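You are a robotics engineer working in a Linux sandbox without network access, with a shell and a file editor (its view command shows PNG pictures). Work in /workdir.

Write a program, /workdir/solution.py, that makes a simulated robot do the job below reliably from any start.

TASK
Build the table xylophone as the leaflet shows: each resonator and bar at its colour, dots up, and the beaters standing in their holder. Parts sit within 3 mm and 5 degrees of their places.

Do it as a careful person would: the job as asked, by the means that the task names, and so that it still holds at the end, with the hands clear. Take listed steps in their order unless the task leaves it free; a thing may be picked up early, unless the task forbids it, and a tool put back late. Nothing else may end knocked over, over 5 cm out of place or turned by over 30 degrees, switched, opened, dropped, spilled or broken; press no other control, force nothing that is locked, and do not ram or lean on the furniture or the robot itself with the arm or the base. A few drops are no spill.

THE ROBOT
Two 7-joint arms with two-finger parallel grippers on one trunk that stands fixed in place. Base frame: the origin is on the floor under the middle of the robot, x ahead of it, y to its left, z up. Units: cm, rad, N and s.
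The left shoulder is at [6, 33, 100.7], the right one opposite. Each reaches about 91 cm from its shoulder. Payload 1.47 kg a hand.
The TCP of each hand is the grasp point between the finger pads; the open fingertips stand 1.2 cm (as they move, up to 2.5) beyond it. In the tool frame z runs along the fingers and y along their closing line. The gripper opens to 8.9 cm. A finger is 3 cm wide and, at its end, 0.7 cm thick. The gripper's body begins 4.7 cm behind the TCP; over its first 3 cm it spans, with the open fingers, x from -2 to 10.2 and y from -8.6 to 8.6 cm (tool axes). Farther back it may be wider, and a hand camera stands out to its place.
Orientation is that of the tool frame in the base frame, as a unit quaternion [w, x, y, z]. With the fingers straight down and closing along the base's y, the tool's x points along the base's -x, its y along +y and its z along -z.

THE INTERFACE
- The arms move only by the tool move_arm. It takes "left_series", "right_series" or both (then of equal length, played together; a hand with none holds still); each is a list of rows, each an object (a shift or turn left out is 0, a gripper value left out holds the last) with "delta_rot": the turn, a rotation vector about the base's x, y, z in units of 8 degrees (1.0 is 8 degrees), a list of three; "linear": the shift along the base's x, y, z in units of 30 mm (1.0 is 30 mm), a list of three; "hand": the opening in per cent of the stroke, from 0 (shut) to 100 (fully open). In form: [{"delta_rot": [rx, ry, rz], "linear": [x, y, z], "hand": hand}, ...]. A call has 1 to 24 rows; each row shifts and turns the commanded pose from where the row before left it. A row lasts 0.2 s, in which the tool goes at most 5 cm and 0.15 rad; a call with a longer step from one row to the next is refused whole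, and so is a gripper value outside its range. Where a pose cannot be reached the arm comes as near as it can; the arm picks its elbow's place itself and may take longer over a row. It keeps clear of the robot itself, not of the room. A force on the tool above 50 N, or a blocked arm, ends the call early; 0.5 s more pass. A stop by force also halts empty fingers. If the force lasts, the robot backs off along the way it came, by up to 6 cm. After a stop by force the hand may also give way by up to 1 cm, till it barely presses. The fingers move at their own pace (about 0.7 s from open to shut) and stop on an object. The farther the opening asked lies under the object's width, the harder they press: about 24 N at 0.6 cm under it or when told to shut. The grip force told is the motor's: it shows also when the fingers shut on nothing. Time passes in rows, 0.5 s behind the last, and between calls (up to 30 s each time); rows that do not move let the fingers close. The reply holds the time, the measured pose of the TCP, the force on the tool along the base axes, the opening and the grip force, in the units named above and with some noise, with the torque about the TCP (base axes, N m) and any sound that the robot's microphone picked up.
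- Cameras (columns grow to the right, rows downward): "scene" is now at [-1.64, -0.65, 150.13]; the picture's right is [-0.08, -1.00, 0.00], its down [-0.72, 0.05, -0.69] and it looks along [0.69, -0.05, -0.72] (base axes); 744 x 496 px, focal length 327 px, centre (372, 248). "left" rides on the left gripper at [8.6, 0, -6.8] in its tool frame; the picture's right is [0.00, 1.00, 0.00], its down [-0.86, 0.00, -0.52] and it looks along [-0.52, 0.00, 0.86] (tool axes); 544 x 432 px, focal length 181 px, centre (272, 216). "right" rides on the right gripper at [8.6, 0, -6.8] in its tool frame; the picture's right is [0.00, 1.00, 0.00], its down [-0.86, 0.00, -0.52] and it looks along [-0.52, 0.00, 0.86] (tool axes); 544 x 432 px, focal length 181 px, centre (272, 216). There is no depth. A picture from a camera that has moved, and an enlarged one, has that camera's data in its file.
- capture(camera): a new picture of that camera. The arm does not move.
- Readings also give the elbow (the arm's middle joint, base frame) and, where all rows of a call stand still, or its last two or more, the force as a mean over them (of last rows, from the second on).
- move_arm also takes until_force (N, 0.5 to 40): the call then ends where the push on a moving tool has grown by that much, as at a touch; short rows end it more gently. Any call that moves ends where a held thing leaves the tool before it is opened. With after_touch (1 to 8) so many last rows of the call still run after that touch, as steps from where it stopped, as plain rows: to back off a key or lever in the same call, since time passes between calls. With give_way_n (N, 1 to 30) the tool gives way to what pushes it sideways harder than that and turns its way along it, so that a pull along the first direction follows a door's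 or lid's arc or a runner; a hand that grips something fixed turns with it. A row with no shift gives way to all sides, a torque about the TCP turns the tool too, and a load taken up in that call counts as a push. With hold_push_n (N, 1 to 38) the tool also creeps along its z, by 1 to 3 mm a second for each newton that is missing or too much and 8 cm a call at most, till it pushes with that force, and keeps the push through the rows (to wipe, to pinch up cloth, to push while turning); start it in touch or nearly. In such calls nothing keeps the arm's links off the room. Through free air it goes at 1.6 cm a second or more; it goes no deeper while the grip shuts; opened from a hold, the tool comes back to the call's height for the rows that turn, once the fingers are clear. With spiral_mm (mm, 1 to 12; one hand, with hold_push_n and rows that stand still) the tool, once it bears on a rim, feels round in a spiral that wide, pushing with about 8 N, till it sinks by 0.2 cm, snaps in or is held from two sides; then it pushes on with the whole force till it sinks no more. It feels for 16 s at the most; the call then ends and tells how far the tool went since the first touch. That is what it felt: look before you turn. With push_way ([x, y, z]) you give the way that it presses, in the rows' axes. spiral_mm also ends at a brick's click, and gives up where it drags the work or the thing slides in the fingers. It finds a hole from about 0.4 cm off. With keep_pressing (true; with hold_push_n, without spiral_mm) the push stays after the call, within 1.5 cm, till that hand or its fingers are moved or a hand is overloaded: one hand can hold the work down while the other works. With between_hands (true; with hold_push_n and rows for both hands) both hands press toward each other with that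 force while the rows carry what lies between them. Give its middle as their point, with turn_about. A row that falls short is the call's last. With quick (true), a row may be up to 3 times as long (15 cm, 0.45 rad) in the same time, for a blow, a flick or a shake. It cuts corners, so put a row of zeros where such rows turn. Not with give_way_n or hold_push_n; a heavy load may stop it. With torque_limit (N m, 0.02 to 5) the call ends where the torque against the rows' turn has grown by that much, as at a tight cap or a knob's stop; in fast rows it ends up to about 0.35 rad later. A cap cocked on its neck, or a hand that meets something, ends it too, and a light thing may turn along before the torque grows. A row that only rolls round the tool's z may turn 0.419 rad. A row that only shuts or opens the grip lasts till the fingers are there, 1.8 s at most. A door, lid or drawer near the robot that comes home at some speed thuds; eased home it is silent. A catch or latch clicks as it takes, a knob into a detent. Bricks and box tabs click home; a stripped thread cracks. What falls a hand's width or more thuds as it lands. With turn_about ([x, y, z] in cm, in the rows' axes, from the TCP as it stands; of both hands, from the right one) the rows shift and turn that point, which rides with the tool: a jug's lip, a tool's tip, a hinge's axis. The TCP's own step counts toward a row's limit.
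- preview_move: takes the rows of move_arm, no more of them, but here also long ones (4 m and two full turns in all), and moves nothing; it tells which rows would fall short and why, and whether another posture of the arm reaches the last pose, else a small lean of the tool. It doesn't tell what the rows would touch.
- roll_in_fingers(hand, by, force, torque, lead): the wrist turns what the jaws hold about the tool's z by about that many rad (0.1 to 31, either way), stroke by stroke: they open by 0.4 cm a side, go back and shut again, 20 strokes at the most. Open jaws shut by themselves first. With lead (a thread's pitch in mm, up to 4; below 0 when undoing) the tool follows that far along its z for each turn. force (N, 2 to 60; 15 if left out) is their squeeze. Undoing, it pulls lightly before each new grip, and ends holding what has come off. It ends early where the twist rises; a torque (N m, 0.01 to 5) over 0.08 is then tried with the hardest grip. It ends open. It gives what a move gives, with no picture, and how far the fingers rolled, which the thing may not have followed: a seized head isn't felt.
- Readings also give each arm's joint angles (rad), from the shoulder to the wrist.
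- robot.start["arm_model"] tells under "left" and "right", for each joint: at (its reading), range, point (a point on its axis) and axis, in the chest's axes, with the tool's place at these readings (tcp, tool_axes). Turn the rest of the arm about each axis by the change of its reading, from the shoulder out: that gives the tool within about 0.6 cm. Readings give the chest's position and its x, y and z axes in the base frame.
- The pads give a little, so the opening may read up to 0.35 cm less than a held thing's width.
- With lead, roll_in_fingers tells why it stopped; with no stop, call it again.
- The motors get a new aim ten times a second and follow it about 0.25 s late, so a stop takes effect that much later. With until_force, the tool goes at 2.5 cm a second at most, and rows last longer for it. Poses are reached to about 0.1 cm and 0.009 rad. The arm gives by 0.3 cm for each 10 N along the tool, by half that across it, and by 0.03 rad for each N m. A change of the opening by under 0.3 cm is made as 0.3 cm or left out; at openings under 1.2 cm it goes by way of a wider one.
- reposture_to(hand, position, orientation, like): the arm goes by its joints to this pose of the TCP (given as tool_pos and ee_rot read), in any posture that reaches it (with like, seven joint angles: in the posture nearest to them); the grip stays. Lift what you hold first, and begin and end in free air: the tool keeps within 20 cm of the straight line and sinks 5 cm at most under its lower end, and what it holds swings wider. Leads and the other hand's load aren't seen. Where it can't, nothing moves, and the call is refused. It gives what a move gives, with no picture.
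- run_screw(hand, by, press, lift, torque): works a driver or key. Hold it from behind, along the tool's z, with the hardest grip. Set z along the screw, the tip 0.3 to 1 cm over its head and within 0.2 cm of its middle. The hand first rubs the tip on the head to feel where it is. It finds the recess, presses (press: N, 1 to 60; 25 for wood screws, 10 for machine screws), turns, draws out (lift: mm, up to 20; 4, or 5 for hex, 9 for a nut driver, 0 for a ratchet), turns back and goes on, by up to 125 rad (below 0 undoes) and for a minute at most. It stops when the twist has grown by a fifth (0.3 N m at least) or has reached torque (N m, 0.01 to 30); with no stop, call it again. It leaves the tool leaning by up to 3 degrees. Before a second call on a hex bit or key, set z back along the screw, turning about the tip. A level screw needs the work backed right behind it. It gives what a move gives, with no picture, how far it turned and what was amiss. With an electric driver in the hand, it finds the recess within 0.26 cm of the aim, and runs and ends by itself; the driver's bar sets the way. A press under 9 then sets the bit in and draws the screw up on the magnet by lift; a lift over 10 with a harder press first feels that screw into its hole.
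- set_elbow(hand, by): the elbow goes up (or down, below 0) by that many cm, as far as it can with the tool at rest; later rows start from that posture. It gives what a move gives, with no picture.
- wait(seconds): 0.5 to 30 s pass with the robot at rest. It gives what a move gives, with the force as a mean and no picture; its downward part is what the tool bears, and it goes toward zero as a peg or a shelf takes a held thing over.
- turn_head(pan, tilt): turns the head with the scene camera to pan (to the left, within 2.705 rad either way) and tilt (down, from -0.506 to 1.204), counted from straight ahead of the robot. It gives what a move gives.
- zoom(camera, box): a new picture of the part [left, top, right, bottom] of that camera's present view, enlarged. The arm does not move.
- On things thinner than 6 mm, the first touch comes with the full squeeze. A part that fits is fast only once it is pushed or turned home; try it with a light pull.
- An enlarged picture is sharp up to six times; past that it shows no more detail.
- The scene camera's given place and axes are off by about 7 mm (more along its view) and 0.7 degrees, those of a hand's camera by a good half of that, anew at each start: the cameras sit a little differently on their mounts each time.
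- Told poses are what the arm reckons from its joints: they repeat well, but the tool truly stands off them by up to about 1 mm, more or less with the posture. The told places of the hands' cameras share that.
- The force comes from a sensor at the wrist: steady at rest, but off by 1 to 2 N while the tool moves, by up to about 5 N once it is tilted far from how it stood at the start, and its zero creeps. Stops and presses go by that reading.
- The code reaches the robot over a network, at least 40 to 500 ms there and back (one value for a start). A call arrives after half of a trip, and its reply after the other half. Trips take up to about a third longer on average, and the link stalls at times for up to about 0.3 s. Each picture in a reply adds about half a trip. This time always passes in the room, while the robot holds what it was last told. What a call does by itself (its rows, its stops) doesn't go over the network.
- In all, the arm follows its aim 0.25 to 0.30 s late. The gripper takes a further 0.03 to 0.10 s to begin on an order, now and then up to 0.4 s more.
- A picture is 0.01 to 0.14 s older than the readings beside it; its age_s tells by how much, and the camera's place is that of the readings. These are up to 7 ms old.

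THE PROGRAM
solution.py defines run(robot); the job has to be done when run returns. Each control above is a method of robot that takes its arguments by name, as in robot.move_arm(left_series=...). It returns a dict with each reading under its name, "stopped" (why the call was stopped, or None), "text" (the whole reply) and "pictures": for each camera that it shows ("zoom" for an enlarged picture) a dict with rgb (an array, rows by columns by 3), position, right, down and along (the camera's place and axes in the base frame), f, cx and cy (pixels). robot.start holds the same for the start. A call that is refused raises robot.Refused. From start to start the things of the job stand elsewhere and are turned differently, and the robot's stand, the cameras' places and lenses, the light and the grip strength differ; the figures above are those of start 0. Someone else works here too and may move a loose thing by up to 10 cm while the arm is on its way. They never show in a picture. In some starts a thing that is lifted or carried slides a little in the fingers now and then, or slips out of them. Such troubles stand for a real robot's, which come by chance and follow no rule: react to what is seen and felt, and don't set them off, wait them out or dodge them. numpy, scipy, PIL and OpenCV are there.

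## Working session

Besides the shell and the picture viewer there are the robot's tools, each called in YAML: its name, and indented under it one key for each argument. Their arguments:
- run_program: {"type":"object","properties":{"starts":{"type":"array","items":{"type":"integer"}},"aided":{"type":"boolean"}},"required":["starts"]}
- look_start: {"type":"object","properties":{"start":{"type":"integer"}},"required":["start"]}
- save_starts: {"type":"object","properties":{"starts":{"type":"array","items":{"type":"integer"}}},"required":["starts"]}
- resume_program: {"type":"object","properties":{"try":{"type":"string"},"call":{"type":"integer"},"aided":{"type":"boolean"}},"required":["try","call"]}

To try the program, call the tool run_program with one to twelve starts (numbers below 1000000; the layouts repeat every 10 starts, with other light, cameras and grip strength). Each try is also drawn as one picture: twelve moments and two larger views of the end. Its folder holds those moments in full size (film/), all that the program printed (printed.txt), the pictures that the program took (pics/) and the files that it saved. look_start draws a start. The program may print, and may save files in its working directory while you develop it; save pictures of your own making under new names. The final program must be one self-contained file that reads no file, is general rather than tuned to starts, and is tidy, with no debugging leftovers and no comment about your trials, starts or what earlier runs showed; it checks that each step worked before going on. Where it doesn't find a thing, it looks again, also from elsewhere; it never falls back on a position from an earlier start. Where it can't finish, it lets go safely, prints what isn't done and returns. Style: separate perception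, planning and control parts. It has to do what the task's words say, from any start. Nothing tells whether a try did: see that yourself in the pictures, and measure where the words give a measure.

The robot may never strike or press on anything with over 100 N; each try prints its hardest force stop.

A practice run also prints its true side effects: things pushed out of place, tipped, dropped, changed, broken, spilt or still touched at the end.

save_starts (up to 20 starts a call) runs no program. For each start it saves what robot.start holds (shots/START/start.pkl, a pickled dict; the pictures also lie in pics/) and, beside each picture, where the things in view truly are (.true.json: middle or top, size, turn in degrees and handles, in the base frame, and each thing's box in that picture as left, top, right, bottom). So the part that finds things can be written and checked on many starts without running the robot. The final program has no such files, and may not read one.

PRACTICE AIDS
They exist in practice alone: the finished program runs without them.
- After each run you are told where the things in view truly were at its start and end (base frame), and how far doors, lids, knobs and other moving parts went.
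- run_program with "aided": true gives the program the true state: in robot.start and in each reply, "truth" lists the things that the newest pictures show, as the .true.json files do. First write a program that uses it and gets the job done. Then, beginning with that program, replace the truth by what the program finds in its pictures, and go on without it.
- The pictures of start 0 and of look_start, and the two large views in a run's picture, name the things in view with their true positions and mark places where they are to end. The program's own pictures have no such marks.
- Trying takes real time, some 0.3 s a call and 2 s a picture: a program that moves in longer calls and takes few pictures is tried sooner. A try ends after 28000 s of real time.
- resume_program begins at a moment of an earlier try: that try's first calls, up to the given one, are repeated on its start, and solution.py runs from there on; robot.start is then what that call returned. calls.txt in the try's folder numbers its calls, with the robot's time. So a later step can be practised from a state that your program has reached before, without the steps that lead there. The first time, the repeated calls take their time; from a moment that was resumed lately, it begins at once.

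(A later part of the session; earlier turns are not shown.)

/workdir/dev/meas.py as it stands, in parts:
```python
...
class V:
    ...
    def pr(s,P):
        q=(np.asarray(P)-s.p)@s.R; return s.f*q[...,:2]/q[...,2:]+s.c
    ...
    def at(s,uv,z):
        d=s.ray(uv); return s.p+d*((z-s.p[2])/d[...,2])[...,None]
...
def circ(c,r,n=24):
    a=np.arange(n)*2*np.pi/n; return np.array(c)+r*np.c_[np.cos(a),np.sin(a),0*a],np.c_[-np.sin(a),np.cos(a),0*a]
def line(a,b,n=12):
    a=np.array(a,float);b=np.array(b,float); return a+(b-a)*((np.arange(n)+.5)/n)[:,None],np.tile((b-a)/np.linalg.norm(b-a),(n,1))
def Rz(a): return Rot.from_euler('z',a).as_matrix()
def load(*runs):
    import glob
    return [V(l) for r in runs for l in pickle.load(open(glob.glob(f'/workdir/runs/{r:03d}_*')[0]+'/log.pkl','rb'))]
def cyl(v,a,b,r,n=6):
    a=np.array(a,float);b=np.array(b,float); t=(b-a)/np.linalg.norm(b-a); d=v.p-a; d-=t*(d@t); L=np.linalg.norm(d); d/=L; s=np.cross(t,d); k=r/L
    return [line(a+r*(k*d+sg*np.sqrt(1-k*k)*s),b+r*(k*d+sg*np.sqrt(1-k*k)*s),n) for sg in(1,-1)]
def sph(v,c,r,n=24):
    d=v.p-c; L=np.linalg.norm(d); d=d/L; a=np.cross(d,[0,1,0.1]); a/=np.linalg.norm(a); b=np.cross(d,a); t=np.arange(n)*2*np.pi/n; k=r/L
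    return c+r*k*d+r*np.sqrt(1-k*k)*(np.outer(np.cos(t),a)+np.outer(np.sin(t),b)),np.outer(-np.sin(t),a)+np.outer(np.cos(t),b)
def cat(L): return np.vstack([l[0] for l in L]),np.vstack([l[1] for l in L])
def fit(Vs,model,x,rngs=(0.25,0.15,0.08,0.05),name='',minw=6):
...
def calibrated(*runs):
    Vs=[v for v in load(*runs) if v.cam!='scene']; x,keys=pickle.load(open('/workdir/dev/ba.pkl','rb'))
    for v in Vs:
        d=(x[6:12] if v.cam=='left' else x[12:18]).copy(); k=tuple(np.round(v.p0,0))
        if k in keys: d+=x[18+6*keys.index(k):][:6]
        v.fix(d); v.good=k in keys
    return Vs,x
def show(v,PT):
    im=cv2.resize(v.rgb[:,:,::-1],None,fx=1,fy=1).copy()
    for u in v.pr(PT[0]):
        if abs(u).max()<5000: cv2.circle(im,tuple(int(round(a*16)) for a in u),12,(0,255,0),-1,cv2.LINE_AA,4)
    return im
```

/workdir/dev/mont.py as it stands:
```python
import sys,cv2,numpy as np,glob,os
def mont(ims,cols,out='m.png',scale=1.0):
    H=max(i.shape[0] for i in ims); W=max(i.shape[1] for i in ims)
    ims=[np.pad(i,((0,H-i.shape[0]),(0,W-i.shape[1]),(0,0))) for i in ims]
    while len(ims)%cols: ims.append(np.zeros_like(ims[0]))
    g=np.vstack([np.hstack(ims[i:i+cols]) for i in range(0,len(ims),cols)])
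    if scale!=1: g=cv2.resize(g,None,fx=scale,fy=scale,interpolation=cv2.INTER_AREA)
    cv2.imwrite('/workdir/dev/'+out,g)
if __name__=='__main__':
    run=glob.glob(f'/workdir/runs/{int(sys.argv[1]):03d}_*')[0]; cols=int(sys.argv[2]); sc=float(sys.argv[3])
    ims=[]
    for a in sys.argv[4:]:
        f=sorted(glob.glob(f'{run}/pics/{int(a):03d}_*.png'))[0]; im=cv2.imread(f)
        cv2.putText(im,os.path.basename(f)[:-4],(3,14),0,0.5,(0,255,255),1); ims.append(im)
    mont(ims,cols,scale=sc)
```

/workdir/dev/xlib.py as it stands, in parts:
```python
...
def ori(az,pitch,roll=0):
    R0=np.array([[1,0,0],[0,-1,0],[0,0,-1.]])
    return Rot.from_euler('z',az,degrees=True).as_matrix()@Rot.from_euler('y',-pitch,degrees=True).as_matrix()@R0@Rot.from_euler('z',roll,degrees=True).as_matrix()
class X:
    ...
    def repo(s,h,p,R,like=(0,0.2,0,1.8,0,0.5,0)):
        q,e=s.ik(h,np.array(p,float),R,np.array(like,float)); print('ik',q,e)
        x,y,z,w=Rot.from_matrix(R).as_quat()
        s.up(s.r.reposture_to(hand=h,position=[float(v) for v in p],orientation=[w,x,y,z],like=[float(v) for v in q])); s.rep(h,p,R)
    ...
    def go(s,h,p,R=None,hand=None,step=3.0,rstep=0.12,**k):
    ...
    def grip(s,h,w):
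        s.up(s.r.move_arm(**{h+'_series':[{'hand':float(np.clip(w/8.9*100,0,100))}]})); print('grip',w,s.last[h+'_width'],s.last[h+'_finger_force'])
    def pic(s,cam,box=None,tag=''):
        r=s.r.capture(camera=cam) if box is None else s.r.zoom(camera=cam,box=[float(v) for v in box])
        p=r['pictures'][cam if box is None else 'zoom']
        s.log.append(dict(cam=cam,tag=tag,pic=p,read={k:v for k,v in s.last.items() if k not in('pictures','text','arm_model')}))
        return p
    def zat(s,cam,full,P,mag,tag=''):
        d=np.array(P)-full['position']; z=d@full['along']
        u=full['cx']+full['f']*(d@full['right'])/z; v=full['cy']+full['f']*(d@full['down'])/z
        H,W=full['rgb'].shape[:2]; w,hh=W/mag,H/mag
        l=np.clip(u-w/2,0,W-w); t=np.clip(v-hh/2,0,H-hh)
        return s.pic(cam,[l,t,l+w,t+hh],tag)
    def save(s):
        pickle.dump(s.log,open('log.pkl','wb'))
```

View /workdir/dev/m.png

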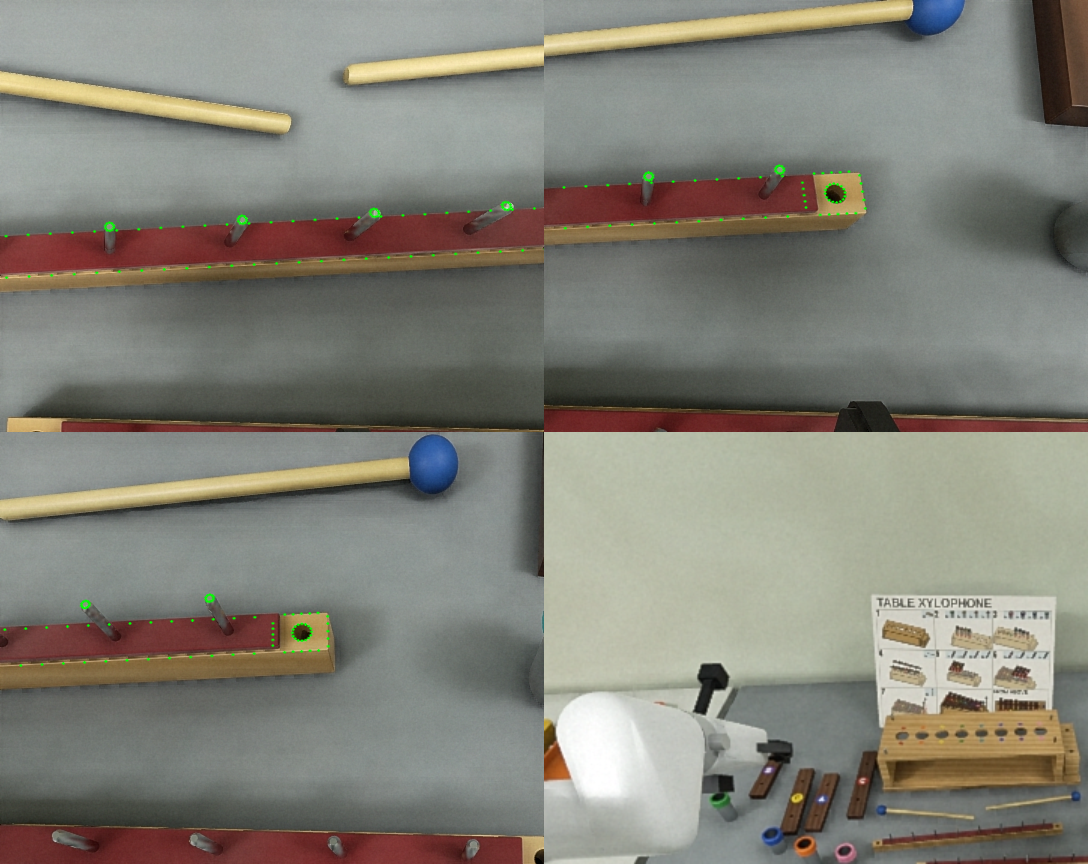

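```bash
cd /workdir/dev && cat > e3.py <<'E'
def run(robot):
    x=X(robot)
    x.repo('left',[62,20,103],ori(0,45))
    x.repo('right',[50,-14,96],ori(85,60),like=(-0.3,0.2,0,1.8,-1,1,0))
    x.go('left',[62,18,100],ori(0,60))
    for roll in (0,90):
        x.go('left',[62,18,100],ori(0,60,roll))
        for w in (8.9,3.8):
            x.grip('left',w); f=x.pic('right',tag='grip'); x.zat('right',f,[52,18,106],2,tag='grip')
    x.go('left',[62,18,100],ori(0,45)); x.grip('left',8.9)
    x.repo('right',[55,-33,103],ori(0,45))
    for p,az,pt,T in (([50,29,85],0,50,[[55.8,32.3,78],[57,26,76]]),([53,22,86],30,40,[[55.8,32.3,78],[57,26,76]]),([57,36,88],0,45,[[55.8,32.3,78],[60.6,40.2,76]]),([72,36,83],0,45,[[73,39.3,75.4],[72.4,34,75.4]]),([66,30,83],10,55,[[73,39.3,75.4],[77,26.3,75.4]]),([66,12,82],0,45,[[68,16,75],[68,3,75]])):
        x.go('left',[p[0],p[1],92],ori(az,pt)); x.go('left',p,ori(az,pt)); f=x.pic('left',tag='part')
        for t in T: x.zat('left',f,t,2.5,tag='part')
        x.go('left',[p[0],p[1],92],ori(az,pt))
    x.grip('left',3)
    x.go('left',[62,19.5,86],ori(0,72)); x.go('left',[62,19.5,80],ori(0,72))
    x.go('left',[62,19.5,75],ori(0,72),step=0.25,until_force=3)
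    x.go('left',[62,19.5,90],ori(0,72))
    x.save()
E
sed -i 's/^def ori/import builtins\n_LOG=open("out.txt","w")\ndef print(*a): builtins.print(*a,file=_LOG,flush=True)\ndef ori/' xlib.py; cat xlib.py e3.py > ../solution.py
```

```text
(no output)
```

run_program:
  starts: [0]

```text
start 0: the program ran to its end; ended at 72 s after 61 calls; force stops 0; side effects: none; picture: runs/006_start0/film.png
truly, at the start (base frame, cm): xylophone frame middle [81.9, 0.4, 79.4], turned -91.0 degrees; pin rail middle [53.0, -5.2, 76.0], turned -92.0 degrees; pin rail middle [60.4, 3.5, 76.0], turned -87.0 degrees; red resonator middle [58.8, -32.7, 78.1], turned 87.0 degrees; red dot bar middle [77.4, 26.3, 74.7], turned -92.0 degrees; orange resonator middle [55.8, 32.3, 77.6], turned 85.0 degrees; orange dot bar middle [73.3, -38.4, 74.7], turned -93.0 degrees; yellow resonator middle [56.7, -43.7, 77.2], turned 75.0 degrees; yellow dot bar middle [73.2, 39.3, 74.7], turned -90.0 degrees; green resonator middle [69.9, 52.3, 77.1], turned 105.0 degrees; green dot bar middle [73.6, -25.8, 74.7], turned -95.0 degrees; teal resonator middle [60.0, -24.1, 76.7], turned 120.0 degrees; teal dot bar middle [76.2, -46.1, 74.7], turned -104.0 degrees; blue resonator middle [60.6, 40.2, 76.4], turned 91.0 degrees; blue dot bar middle [72.4, 34.0, 74.7], turned -94.0 degrees; purple resonator middle [53.6, -32.7, 76.2], turned 93.0 degrees
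truly, at the end (base frame, cm): xylophone frame middle [81.9, 0.4, 79.4], turned -91.0 degrees; pin rail middle [53.0, -5.2, 76.0], turned -92.0 degrees; pin rail middle [60.4, 3.5, 76.0], turned -87.0 degrees; red resonator middle [58.8, -32.7, 78.1], turned 87.0 degrees; red dot bar middle [77.4, 26.3, 74.7], turned -92.0 degrees; orange resonator middle [55.8, 32.3, 77.6], turned 85.0 degrees; orange dot bar middle [73.3, -38.4, 74.7], turned -93.0 degrees; yellow resonator middle [56.7, -43.7, 77.2], turned 75.0 degrees; yellow dot bar middle [73.2, 39.3, 74.7], turned -90.0 degrees; green resonator middle [69.9, 52.3, 77.1], turned 105.0 degrees; green dot bar middle [73.6, -25.8, 74.7], turned -95.0 degrees; teal resonator middle [60.0, -24.1, 76.7], turned 120.0 degrees; teal dot bar middle [76.2, -46.1, 74.7], turned -104.0 degrees; blue dot bar middle [72.4, 34.0, 74.7], turned -94.0 degrees; purple resonator middle [53.6, -32.7, 76.2], turned 93.0 degrees; purple dot bar middle [82.3, 47.5, 74.7], turned -96.0 degrees
```

```bash
cd /workdir/dev && tail -3 ../runs/006_start0/out.txt | cut -c1-200; cat > b6.py <<'E'
from meas import *
from mont import mont
A,g=calibrated(6)
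ims=[]
for i in (1,3,5,7):
    v=A[i]; q=v.read['left_ee_rot']; R=Rot.from_quat(q[1:]+q[:1]).as_matrix(); t=np.array(v.read['left_tool_pos'])
    res=0.06; zs=np.arange(-28,5,res); xs=np.arange(12,-12,-res); ax=0 if i<4 else 1
    P=t+zs[None,:,None]*R[:,2]+xs[:,None,None]*R[:,ax]
    uv=v.pr(P).astype(np.float32); im=cv2.remap(v.rgb,uv[...,0],uv[...,1],cv2.INTER_CUBIC)[:,:,::-1].copy()
    im=(255*(im/255.)**0.7).astype(np.uint8)
    for z in range(-28,5,2):
        for x in range(-12,13,2): cv2.circle(im,(int((z+28)/res),int((12-x)/res)),2 if (z%10 or x) else 4,(0,0,255),-1)
    print((v.p-t)@R)
    ims.append(im)
mont(ims,2,scale=1.3)
E
python3 b6.py
```

```text
left t 66.6 to [62.  19.5 80. ] err [ 0.05  0.12 -0.01] [-0.025 -0.181 -0.16 ] q [-1.665, -1.632, 1.953, 2.391, 0.091, -0.934, 1.536] F [-0.2, 1.6, 0.3] w 2.94 
left t 69.7 to [62.  19.5 75. ] err [ 0.07 -0.01  2.68] [ 0.067 -0.021 -0.093] q [-1.667, -1.684, 1.998, 2.354, 0.155, -0.918, 1.538] F [-0.3, 1.8, 0.6] w 2.94 stopped in row 12 (left hand): the force
left t 71.4 to [62.  19.5 90. ] err [-0.06 -0.02  0.01] [ 0.042 -0.021 -0.253] q [-1.632, -1.368, 1.735, 2.485, -0.195, -0.922, 1.475] F [0.0, 1.7, 0.4] w 2.94 
[ -0.049  33.92  -14.119]
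[ -0.049  33.92  -14.119]
[ 33.881   0.067 -14.288]
[ 33.881   0.067 -14.288]
```

View /workdir/dev/m.png

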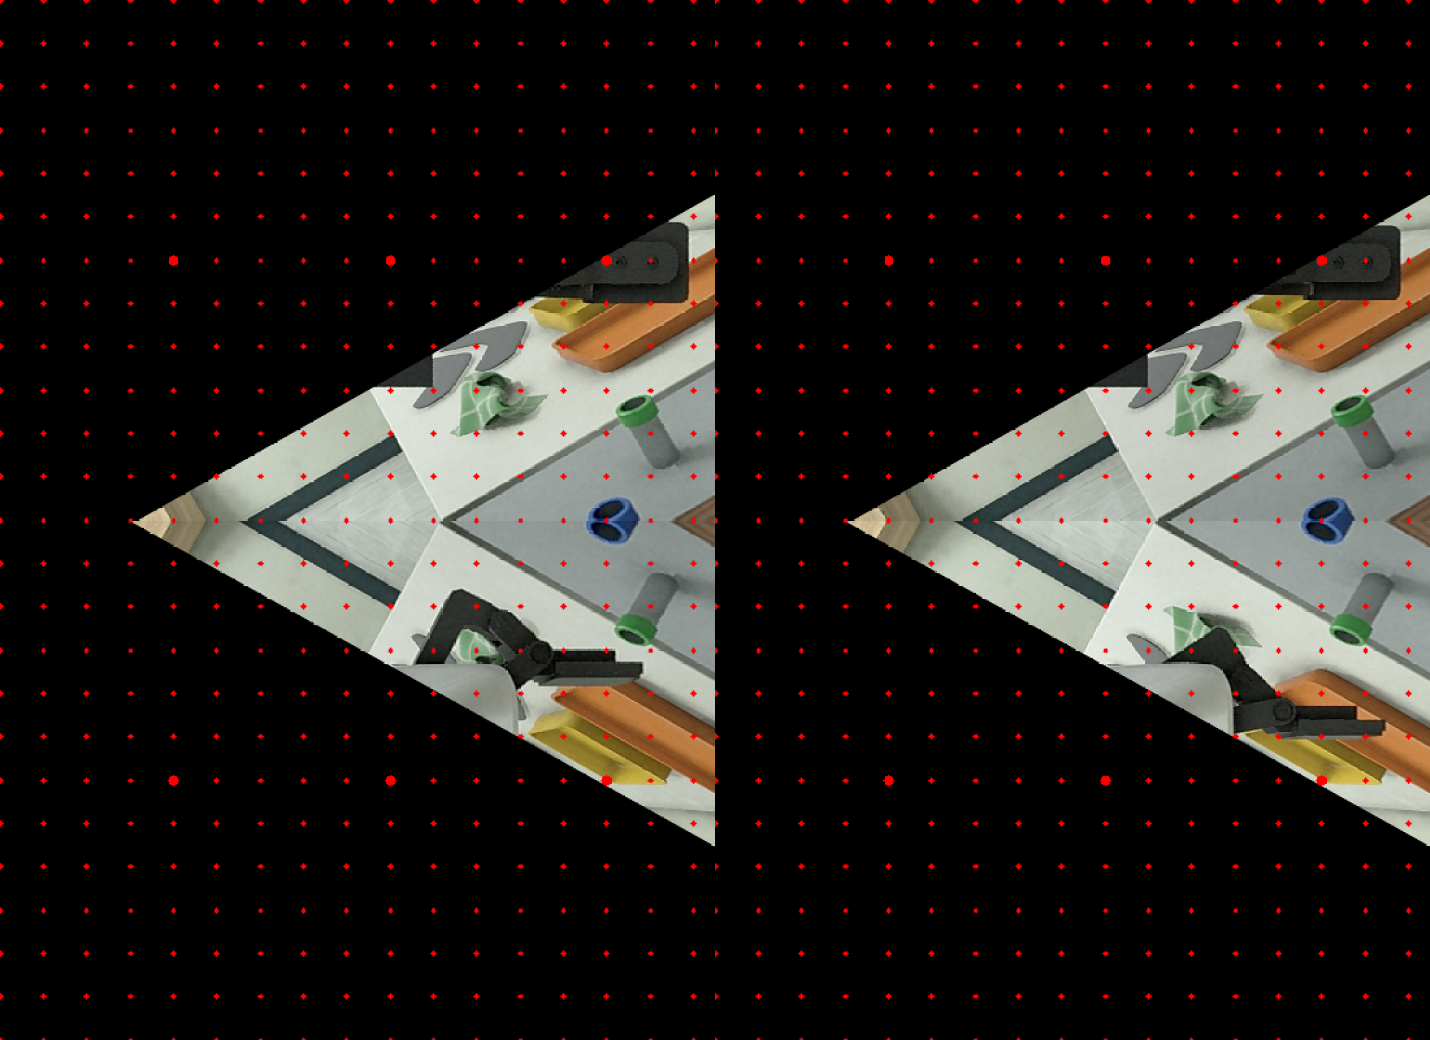

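```bash
cd /workdir/dev && cat > e4.py <<'E'
def run(robot):
    x=X(robot)
    x.repo('right',[45,-43,103],ori(0,45))
    x.repo('left',[52,-8,108],ori(-90,90),like=(-0.3,0.2,0.5,1.8,1,1,0))
    for roll in (-37,53):
        x.go('left',[52,-8,108],ori(-90,90,roll))
        for w in (8.9,3.8):
            x.grip('left',w); f=x.pic('scene',tag='grip'); x.zat('scene',f,[52,3,108],3,tag='grip')
    x.save()
E
cat xlib.py e4.py > ../solution.py; cat > b7.py <<'E'
from meas import *
from mont import mont
A,g=calibrated(6)
print([v.read['left_elbow'] for v in A[8::3]])
class W:
    def __init__(s,v,R,t): s.p=(v.p-t)@R
def reso(x,v):
    c=np.array([x[0],x[1],x[2]]); z=np.array([0,0,1.])
    P,T=circ(c-z*x[5],x[3],40); m=((v.p-P)*(P-c+z*x[5])).sum(1)>0.3
    P2,T2=circ([x[0],x[1],x[7]],x[6],40); m2=((v.p-P2)[:,:2]*(P2-c)[:,:2]).sum(1)>0.3
    return cat([circ(c,x[3],40),circ(c,x[4],30),(P[m],T[m]),(P2[m2],T2[m2])]+cyl(v,c-z*2,[x[0],x[1],74.3],x[6],10)+cyl(v,c,c-z*x[5],x[3],4))
vs=[A[i] for i in (9,10,12,13,15)]
def fitv(vs,m,x,**k):
    x0=np.array(x,float)
    def mm(y,v):
        return m(y,v)
    return fit(vs,mm,x,**k)
def frozen(m,x):
    return m
def reso2(x,v,x0):
    c=np.array([x[0],x[1],x[2]]); z=np.array([0,0,1.]); a=np.arctan2(v.p[1]-x0[1],v.p[0]-x0[0])+np.linspace(-1,1,16)
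    def arc(c,r): return c+r*np.c_[np.cos(a),np.sin(a),0*a],np.c_[-np.sin(a),np.cos(a),0*a]
    return cat([circ(c,x[3],40),circ(c,x[4],30),arc(c-z*x[5],x[3]),arc(np.array([x[0],x[1],x[7]]),x[6])]+cyl(v,c-z*2.2,[x[0],x[1],74.3],x[6],10)+cyl(v,c,c-z*x[5],x[3],4))
x0=[55.8,32.3,81.3,1.7,1.2,1.4,1.37,74]
xo=fit(vs,lambda x,v:reso2(x,v,x0),x0,rngs=(.3,.2,.1,.06,.04),name='orange')
ims=[show(v,reso2(xo,v,x0)) for v in (A[9],A[12])]
x1=[56.6,26,77.9,1.7,1.2,1.4,1.37,74]
p=A[10]; xp=fit(vs,lambda x,v:reso2(x,v,x1),x1,rngs=(.6,.4,.3,.2,.1,.06,.04),name='pink'); ims.append(show(p,reso2(xp,p,x1)))
def bar(x,v):
    R=Rz(x[2]); z=x[3]; L,hw=x[4],x[5]
    P,T=cat([circ([s*x[6],0,z],x[7],12) for s in(1,-1)]+[circ([0,0,z],x[8])]+[line([-L,s*hw,z],[L,s*hw,z],20) for s in(1,-1)]+[line([s*L,-hw,z],[s*L,hw,z],8) for s in(1,-1)])
    return P@R.T+[x[0],x[1],0],T@R.T
vs=[A[i] for i in (17,18,19,21,22)]
xb=fit(vs,bar,[73.2,39.3,0,75.4,9.2,1.6,5.08,.3,1.15],rngs=(.4,.3,.2,.1,.06,.04),name='yellow'); ims.append(show(A[18],bar(xb,A[18])))
xb=fit(vs,bar,[72.4,34,-.07,75.4,8,1.6,4.4,.3,1.15],rngs=(.4,.3,.2,.1,.06,.04),name='blue')
def beat(x,v):
    b=x[:3]; e=x[3:6]; t=(e-b)/np.linalg.norm(e-b); s=np.cross(t,[0,0,1])
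    return cat([sph(v,b,x[6])]+cyl(v,b+t*1.5,e-t*.3,x[7],30)+[line(e-s*.2,e+s*.2,4)])
B,_=calibrated(4,5); vs=[A[i] for i in (23,24,25)]+[B[i] for i in (2,7,8,39,40)]
v=A[23]; im=v.rgb.astype(int); m=(im[...,2]-im[...,0]>60); n,lab,st,ce=cv2.connectedComponentsWithStats(m.astype(np.uint8)); c=[v.at(ce[k],75.1) for k in range(1,n) if st[k,4]>100]; print(c)
b=min(c,key=lambda p:abs(p[1]-17)); e=B[39].at([290,124],74.4); print(e)
xe=fit(vs,beat,list(b)+list(e)+[1.1,.4],rngs=(.4,.3,.2,.1,.06,.04),name='beater'); print(np.linalg.norm(xe[:3]-xe[3:6])); ims+=[show(A[24],beat(xe,A[24])),show(A[25],beat(xe,A[25]))]
v=B[0]; print('leaflet',v.at([[193,184],[399,170]],74.0)); 
mont(ims,3)
E
python3 b7.py
```

```text
[[10.11, 33.01, 130.21], [12.8, 30.8, 129.61], [18.18, 24.2, 126.41], [29.19, 25.79, 117.9], [22.69, 12.1, 113.82], [19.89, 14.9, 119.89]]
orange [55.763 32.194 81.297  1.737  1.261  1.416  1.402 74.242] n 545 inl 0.53
pink [56.208 26.002 78.157  1.266  1.267  0.007  1.031 75.24 ] n 453 inl 0.84
yellow [73.151 39.281  0.003 75.2    9.282  1.604  5.134  0.332  1.172] n 419 inl 0.65
blue [72.349 33.935 -0.066 75.292  8.033  1.594  4.44   0.328  1.166] n 485 inl 0.59
[array([ 89.215, -17.683,  75.1  ]), array([72.482, 34.248, 75.1  ]), array([68.622, 21.39 , 75.1  ])]
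[65.889  2.325 74.4  ]
beater [68.71  21.193 75.12  65.806  2.373 74.52   1.077  0.398] n 496 inl 0.48
19.052016092845363
leaflet [[ 97.526  25.136  74.   ]
 [ 92.858 -17.961  74.   ]]/workdir/dev/meas.py:42: RuntimeWarning: invalid value encountered in sqrt
  return [line(a+r*(k*d+sg*np.sqrt(1-k*k)*s),b+r*(k*d+sg*np.sqrt(1-k*k)*s),n) for sg in(1,-1)]
```

View /workdir/dev/m.png

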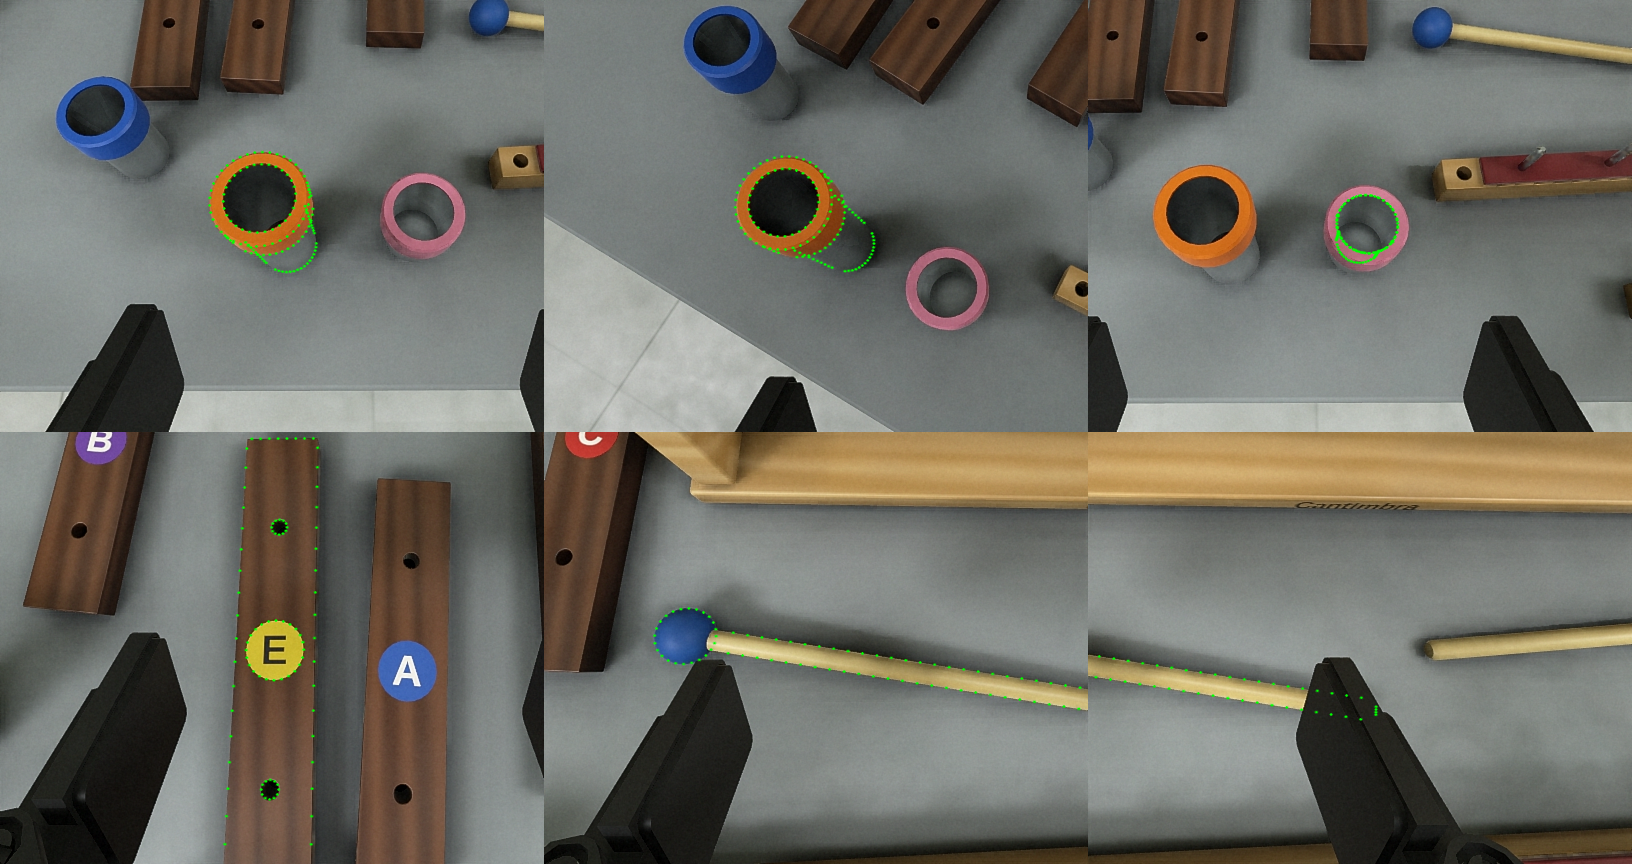

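run_program:
  starts: [0]

```text
start 0: the program ran to its end; ended at 21 s after 16 calls; force stops 0; side effects: none; picture: runs/007_start0/film.png
truly, at the start (base frame, cm): xylophone frame middle [81.9, 0.4, 79.4], turned -91.0 degrees; pin rail middle [53.0, -5.2, 76.0], turned -92.0 degrees; pin rail middle [60.4, 3.5, 76.0], turned -87.0 degrees; red resonator middle [58.8, -32.7, 78.1], turned 87.0 degrees; red dot bar middle [77.4, 26.3, 74.7], turned -92.0 degrees; orange resonator middle [55.8, 32.3, 77.6], turned 85.0 degrees; orange dot bar middle [73.3, -38.4, 74.7], turned -93.0 degrees; yellow resonator middle [56.7, -43.7, 77.2], turned 75.0 degrees; yellow dot bar middle [73.2, 39.3, 74.7], turned -90.0 degrees; green resonator middle [69.9, 52.3, 77.1], turned 105.0 degrees; green dot bar middle [73.6, -25.8, 74.7], turned -95.0 degrees; teal resonator middle [60.0, -24.1, 76.7], turned 120.0 degrees; teal dot bar middle [76.2, -46.1, 74.7], turned -104.0 degrees; blue resonator middle [60.6, 40.2, 76.4], turned 91.0 degrees; blue dot bar middle [72.4, 34.0, 74.7], turned -94.0 degrees; purple resonator middle [53.6, -32.7, 76.2], turned 93.0 degrees
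truly, at the end (base frame, cm): xylophone frame middle [81.9, 0.4, 79.4], turned -91.0 degrees; pin rail middle [53.0, -5.2, 76.0], turned -92.0 degrees; pin rail middle [60.4, 3.5, 76.0], turned -87.0 degrees; red resonator middle [58.8, -32.7, 78.1], turned 87.0 degrees; red dot bar middle [77.4, 26.3, 74.7], turned -92.0 degrees; orange resonator middle [55.8, 32.3, 77.6], turned 85.0 degrees; orange dot bar middle [73.3, -38.4, 74.7], turned -93.0 degrees; yellow resonator middle [56.7, -43.7, 77.2], turned 75.0 degrees; yellow dot bar middle [73.2, 39.3, 74.7], turned -90.0 degrees; green resonator middle [69.9, 52.3, 77.1], turned 105.0 degrees; green dot bar middle [73.6, -25.8, 74.7], turned -95.0 degrees; teal resonator middle [60.0, -24.1, 76.7], turned 120.0 degrees; teal dot bar middle [76.2, -46.1, 74.7], turned -104.0 degrees; blue resonator middle [60.6, 40.2, 76.4], turned 91.0 degrees; blue dot bar middle [72.4, 34.0, 74.7], turned -94.0 degrees; purple resonator middle [53.6, -32.7, 76.2], turned 93.0 degrees
```

```bash
cd /workdir/dev && sed -i 's/A,g=calibrated(6)/A=load(7)/; s/zs=np.arange(-28,5,res)/zs=np.arange(-28,5,res)/; s/ax=0 if i<4 else 1/ax=int(abs((v.p-t)@R[:,0])>abs((v.p-t)@R[:,1]))/; s/scale=1.3/scale=1.1/' b6.py && python3 b6.py
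```

```text
[ 1.322 68.135 -7.165]
[ 1.322 68.135 -7.155]
[68.083 -1.225 -7.335]
[68.083 -1.225 -7.335]
```

View /workdir/dev/m.png

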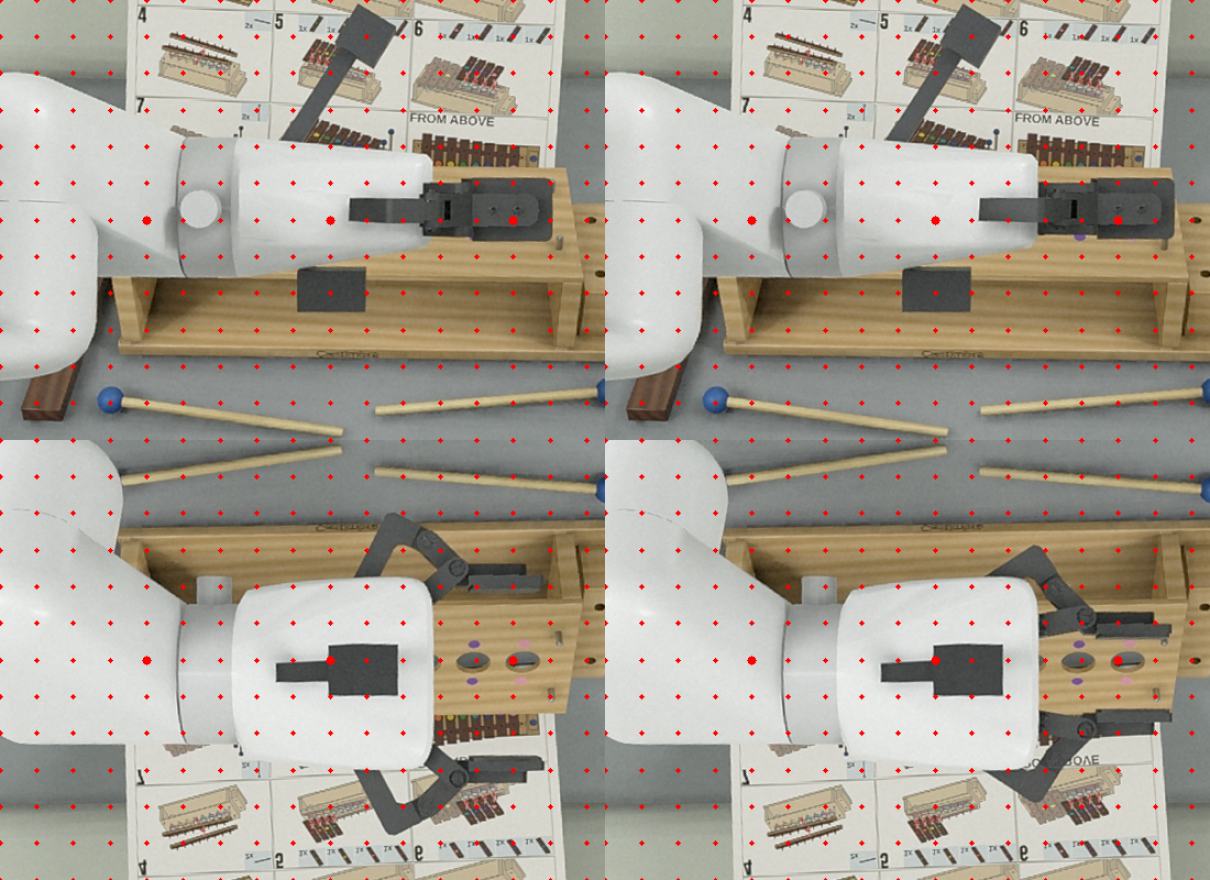

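```bash
cd /workdir/dev && cat > e5.py <<'E'
def corner(R): return R@np.array([-1.5,0,2.5])
def run(robot):
    x=X(robot)
    def fine(h,p,R,n=3):
        for i in range(n): x.go(h,p,R)
    x.repo('right',[50,-40,103],ori(0,45))
    x.repo('left',[55,33,95],ori(0,50))
    F=np.array([81.906,2.188,83.54]); RF=Rot.from_euler('z',-1.2,degrees=True).as_matrix()
    R=ori(0,50); c=np.array([55.76,32.2,81.3])
    g=c+[0.2,0,-1.1]-corner(R)
    x.go('left',g+[0,0,4],R,hand=55); x.pic('left',tag='pre')
    x.go('left',g,R,step=1); x.grip('left',2.6); f=x.pic('left',tag='held'); x.zat('left',f,c,3,tag='held')
    x.go('left',g+[0,0,13],R)
    R=ori(-10,50); c=F+RF@[0,10.5,7.3+0.8]; g=c+Rot.from_euler('z',-10,degrees=True).apply([0.2,0,-1.1])-corner(R)
    x.go('left',g+[0,0,2],R); fine('left',g,R,4); f=x.pic('left',tag='hover'); x.zat('left',f,c,2,tag='hover')
    x.go('left',g-[0,0,7.0],R,step=0.4,until_force=6)
    x.grip('left',4.0); x.go('left',g+[0,0,1],R); x.pic('left',tag='done')
    # rail
    x.go('left',[60,15,95],ori(0,55))
    x.repo('left',[58,3.4,90],ori(2.8,58),like=(0.5,0.3,0,2,0,-0.3,0))
    R=ori(2.8,58); c=np.array([60.38,3.42,75.9]); g=c+[0.4,0,0.25]-corner(R)
    x.go('left',g+[0,0,4],R,hand=70); x.pic('left',tag='pre'); fine('left',g+[0,0,2.5],R,2)
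    x.go('left',g,R,step=1); x.grip('left',3.6); x.pic('left',tag='held')
    x.go('left',g+[0,0,14],R); x.pic('left',tag='held')
    a=-1.2-3.01; R=ori(a,58); c=F+RF@[4.747,0,1.9+1.3+0.8]; g=c+Rot.from_euler('z',a,degrees=True).apply([0.4,0,0.25])-corner(R)
    x.go('left',g+[0,0,2],R); fine('left',g,R,5); f=x.pic('left',tag='hover')
    for s in (1,0,-1): x.zat('left',f,c+[0,13*s,-2],2.5,tag='hover')
    for k in range(3): x.go('left',g-[0,0,0.25*k],R)
    x.go('left',g-[0,0,2.3],R,step=0.2,until_force=6); x.pic('left',tag='down')
    x.grip('left',5.4); x.go('left',g+[0,0,4],R); x.pic('left',tag='done')
    x.go('left',[55,33,100],ori(0,50)); f=x.pic('scene'); x.zat('scene',f,F,4)
    x.save()
E
cat xlib.py e5.py > ../solution.py
```

```text
(no output)
```

run_program:
  starts: [0]

```text
start 0: the program ran to its end; ended at 63 s after 53 calls; force stops 0; side effects: none; picture: runs/008_start0/film.png
truly, at the start (base frame, cm): xylophone frame middle [81.9, 0.4, 79.4], turned -91.0 degrees; pin rail middle [53.0, -5.2, 76.0], turned -92.0 degrees; pin rail middle [60.4, 3.5, 76.0], turned -87.0 degrees; red resonator middle [58.8, -32.7, 78.1], turned 87.0 degrees; red dot bar middle [77.4, 26.3, 74.7], turned -92.0 degrees; orange resonator middle [55.8, 32.3, 77.6], turned 85.0 degrees; orange dot bar middle [73.3, -38.4, 74.7], turned -93.0 degrees; yellow resonator middle [56.7, -43.7, 77.2], turned 75.0 degrees; yellow dot bar middle [73.2, 39.3, 74.7], turned -90.0 degrees; green resonator middle [69.9, 52.3, 77.1], turned 105.0 degrees; green dot bar middle [73.6, -25.8, 74.7], turned -95.0 degrees; teal resonator middle [60.0, -24.1, 76.7], turned 120.0 degrees; teal dot bar middle [76.2, -46.1, 74.7], turned -104.0 degrees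; blue resonator middle [60.6, 40.2, 76.4], turned 91.0 degrees; blue dot bar middle [72.4, 34.0, 74.7], turned -94.0 degrees; purple resonator middle [53.6, -32.7, 76.2], turned 93.0 degrees
truly, at the end (base frame, cm): xylophone frame middle [81.9, 0.4, 79.4], turned -91.0 degrees; pin rail middle [53.0, -5.2, 76.0], turned -92.0 degrees; pin rail middle [78.2, 2.8, 85.5], turned -89.0 degrees; red resonator middle [58.8, -32.7, 78.1], turned 87.0 degrees; red dot bar middle [77.4, 26.3, 74.7], turned -92.0 degrees; orange resonator middle [82.2, 12.7, 81.2], turned 75.0 degrees; orange dot bar middle [73.3, -38.4, 74.7], turned -93.0 degrees; yellow resonator middle [56.7, -43.7, 77.2], turned 75.0 degrees; yellow dot bar middle [73.2, 39.3, 74.7], turned -90.0 degrees; green dot bar middle [73.6, -25.8, 74.7], turned -95.0 degrees; teal resonator middle [60.0, -24.1, 76.7], turned 120.0 degrees; teal dot bar middle [76.2, -46.1, 74.7], turned -104.0 degrees; blue resonator middle [60.6, 40.2, 76.4], turned 91.0 degrees; blue dot bar middle [72.4, 34.0, 74.7], turned -94.0 degrees; purple resonator middle [53.6, -32.7, 76.2], turned 93.0 degrees; purple dot bar middle [82.3, 47.5, 74.7], turned -96.0 degrees
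```

```bash
cd /workdir/dev && sed -E 's/ to \[[^]]*\]//; s/ +/ /g' ../runs/008_start0/out.txt | cut -c1-170 | tail -n +5; python3 - <<'E'
import pickle,cv2
from mont import mont
L=pickle.load(open('../runs/008_start0/log.pkl','rb'))
print([(i,l['tag']) for i,l in enumerate(L)])
mont([L[i]['pic']['rgb'][:,:,::-1].copy() for i in (2,4,5,7,9,10,13,14,16)],3,scale=0.9)
E
```

```text
left t 8.5 err [ 0.021 -0.01 0.034] [-0.304 -0.158 0.111] q [0.017, 0.171, 0.017, 2.749, 0.044, -0.654, -0.009] F [0.5, 1.3, 0.1] w 4.87 
left t 10.5 err [0.001 0. 0.014] [ 0.208 -0.055 0.097] q [0.024, 0.342, 0.016, 2.719, 0.051, -0.794, -0.016] F [0.4, 1.0, 0.2] w 4.87 
grip 2.6 3.47 19.4
left t 14.1 err [-0.009 -0.01 0.034] [ 0.249 -0.055 -0.263] q [0.037, -0.176, 0.019, 2.738, 0.134, -0.293, -0.098] F [0.1, 1.1, 0.4] w 3.47 
left t 17.8 err [0.074 0.144 0.024] [-0.126 0.019 -0.311] q [0.7, 0.77, -0.501, 1.475, 0.869, 0.147, -0.508] F [0.0, 1.0, -0.1] w 3.47 
left t 19.5 err [-0.036 -0.176 -0.076] [-0.216 0.027 0.151] q [0.686, 0.798, -0.464, 1.477, 0.887, 0.103, -0.518] F [0.1, 0.9, 0.2] w 3.47 
left t 20.4 err [-0.026 0.004 0.044] [0.304 0.086 0.133] q [0.689, 0.798, -0.473, 1.478, 0.88, 0.106, -0.515] F [0.3, 0.8, -0.1] w 3.47 
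left t 21.4 err [ 0.014 0.004 -0.006] [-0.161 0.022 0.303] q [0.679, 0.796, -0.461, 1.477, 0.885, 0.105, -0.522] F [0.2, 1.0, 0.4] w 3.47 
left t 22.4 err [0.004 0.004 0.004] [-0.117 0.122 -0.315] q [0.668, 0.791, -0.445, 1.477, 0.888, 0.103, -0.539] F [0.4, 1.1, 0.3] w 3.47 
left t 27.3 err [0.044 0.014 0.214] [ 0.072 -0.256 0.295] q [0.55, 0.894, -0.251, 1.447, 0.934, -0.052, -0.646] F [-1.0, 1.4, 2.9] w 3.47 
grip 4.0 4.0 0.0
left t 29.9 err [-0.016 0.034 -0.006] [ 0.08 0.001 -0.215] q [0.679, 0.775, -0.463, 1.484, 0.845, 0.115, -0.501] F [0.5, 0.7, 0.7] w 4.0 
left t 32.5 err [-0.06 0.07 0. ] [ 0.102 -0.026 0.053] q [1.079, 0.257, -0.468, 2.318, 1.121, -0.475, -0.586] F [0.8, 1.4, 0.5] w 4.0 
ik [ 0.773 0.576 0.146 1.988 1.362 -0.838 -0.71 ] 0.0007191039310430076
left t 34.3 err [ 0.04 0. -0.02] [-0.274 -0.06 0.061] q [0.777, 0.576, 0.143, 1.988, 1.36, -0.838, -0.703] F [0.3, 1.5, 0.2] w 4.0 
left t 35.6 err [-0.016 -0.035 0.073] [ 0.186 -0.205 0.185] q [0.771, 0.771, 0.113, 1.95, 1.19, -0.867, -0.51] F [0.0, 1.7, 1.0] w 6.2 
left t 36.9 err [-0.016 0.045 -0.017] [ 0.149 0.362 -0.485] q [0.764, 0.801, 0.112, 1.953, 1.15, -0.866, -0.469] F [0.1, 1.6, 0.7] w 6.2 
left t 37.8 err [-0.036 0.055 -0.047] [ 0.238 -0.048 0.083] q [0.768, 0.81, 0.11, 1.948, 1.154, -0.878, -0.464] F [0.2, 1.3, 0.7] w 6.2 
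left t 39.1 err [ 0.074 -0.135 -0.037] [-0.43 -0.064 0.106] q [0.766, 0.878, 0.108, 1.925, 1.107, -0.894, -0.4] F [0.1, 1.4, 0.7] w 6.2 
grip 3.6 4.59 21.6
left t 42.5 err [-0.046 0.015 -0.027] [-0.374 -0.063 0.006] q [0.777, 0.541, 0.12, 1.92, 1.449, -0.796, -0.836] F [0.3, 1.5, 0.1] w 4.59 
left t 45.0 err [-7.359 0.483 0.123] [ 0.141 -0.059 2.061] q [0.489, 1.241, 0.508, 0.515, 1.773, -0.778, -2.009] F [-0.1, 1.5, -0.8] w 4.59 
left t 45.9 err [-7.329 0.453 2.073] [ 0.141 -0.059 2.061] q [0.489, 1.243, 0.504, 0.518, 1.772, -0.775, -2.005] F [0.1, 1.4, -0.7] w 4.59 
left t 46.8 err [-7.249 0.443 2.013] [ 0.192 -0.161 1.962] q [0.49, 1.257, 0.518, 0.489, 1.77, -0.778, -2.025] F [0.1, 1.4, -0.6] w 4.59 
left t 47.7 err [-7.189 0.443 1.973] [ 0.092 -0.157 1.906] q [0.49, 1.258, 0.524, 0.489, 1.763, -0.778, -2.023] F [0.0, 1.1, -0.4] w 4.59 
left t 48.7 err [-7.189 0.443 2.013] [ 0.092 -0.157 1.906] q [0.489, 1.257, 0.524, 0.49, 1.763, -0.778, -2.023] F [0.2, 1.2, -0.3] w 4.59 
left t 49.6 err [-7.189 0.453 2.013] [ 0.092 -0.157 1.906] q [0.489, 1.257, 0.524, 0.49, 1.763, -0.778, -2.023] F [0.2, 1.3, -0.4] w 4.59 
left t 51.6 err [-7.189 0.443 2.013] [ 0.092 -0.157 1.906] q [0.489, 1.257, 0.524, 0.49, 1.763, -0.778, -2.023] F [0.2, 1.1, -0.4] w 4.59 
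left t 52.5 err [-7.099 0.453 2.233] [ 0.042 -0.311 1.75 ] q [0.487, 1.258, 0.527, 0.489, 1.759, -0.775, -2.023] F [0.2, 1.5, -0.3] w 4.59 
left t 53.7 err [-7.019 0.543 2.433] [ 0.042 -0.311 1.75 ] q [0.471, 1.253, 0.569, 0.52, 1.702, -0.78, -1.997] F [0.3, 1.7, -0.2] w 4.59 
left t 56.3 err [-6.649 0.613 3.783] [ 0.049 -0.724 1.237] q [0.461, 1.288, 0.653, 0.48, 1.63, -0.787, -2.021] F [0.1, 1.3, -0.4] w 4.59 
grip 5.4 5.39 0.1
left t 58.6 err [-6.639 0.623 -2.547] [ 0.049 -0.724 1.237] q [0.461, 1.29, 0.653, 0.478, 1.63, -0.787, -2.021] F [0.1, 1.3, 0.4] w 5.39 
left t 62.6 err [-0.04 0.04 -0.13] [-0.048 -0.055 0.104] q [0.026, -0.279, 0.113, 2.665, 0.641, -0.14, -0.522] F [-0.3, 0.5, 0.1] w 5.39 
[(0, 'pre'), (1, 'held'), (2, 'held'), (3, 'hover'), (4, 'hover'), (5, 'done'), (6, 'pre'), (7, 'held'), (8, 'held'), (9, 'hover'), (10, 'hover'), (11, 'hover'), (12, 'hover'), (13, 'down'), (14, 'done'), (15, ''), (16, '')]
```

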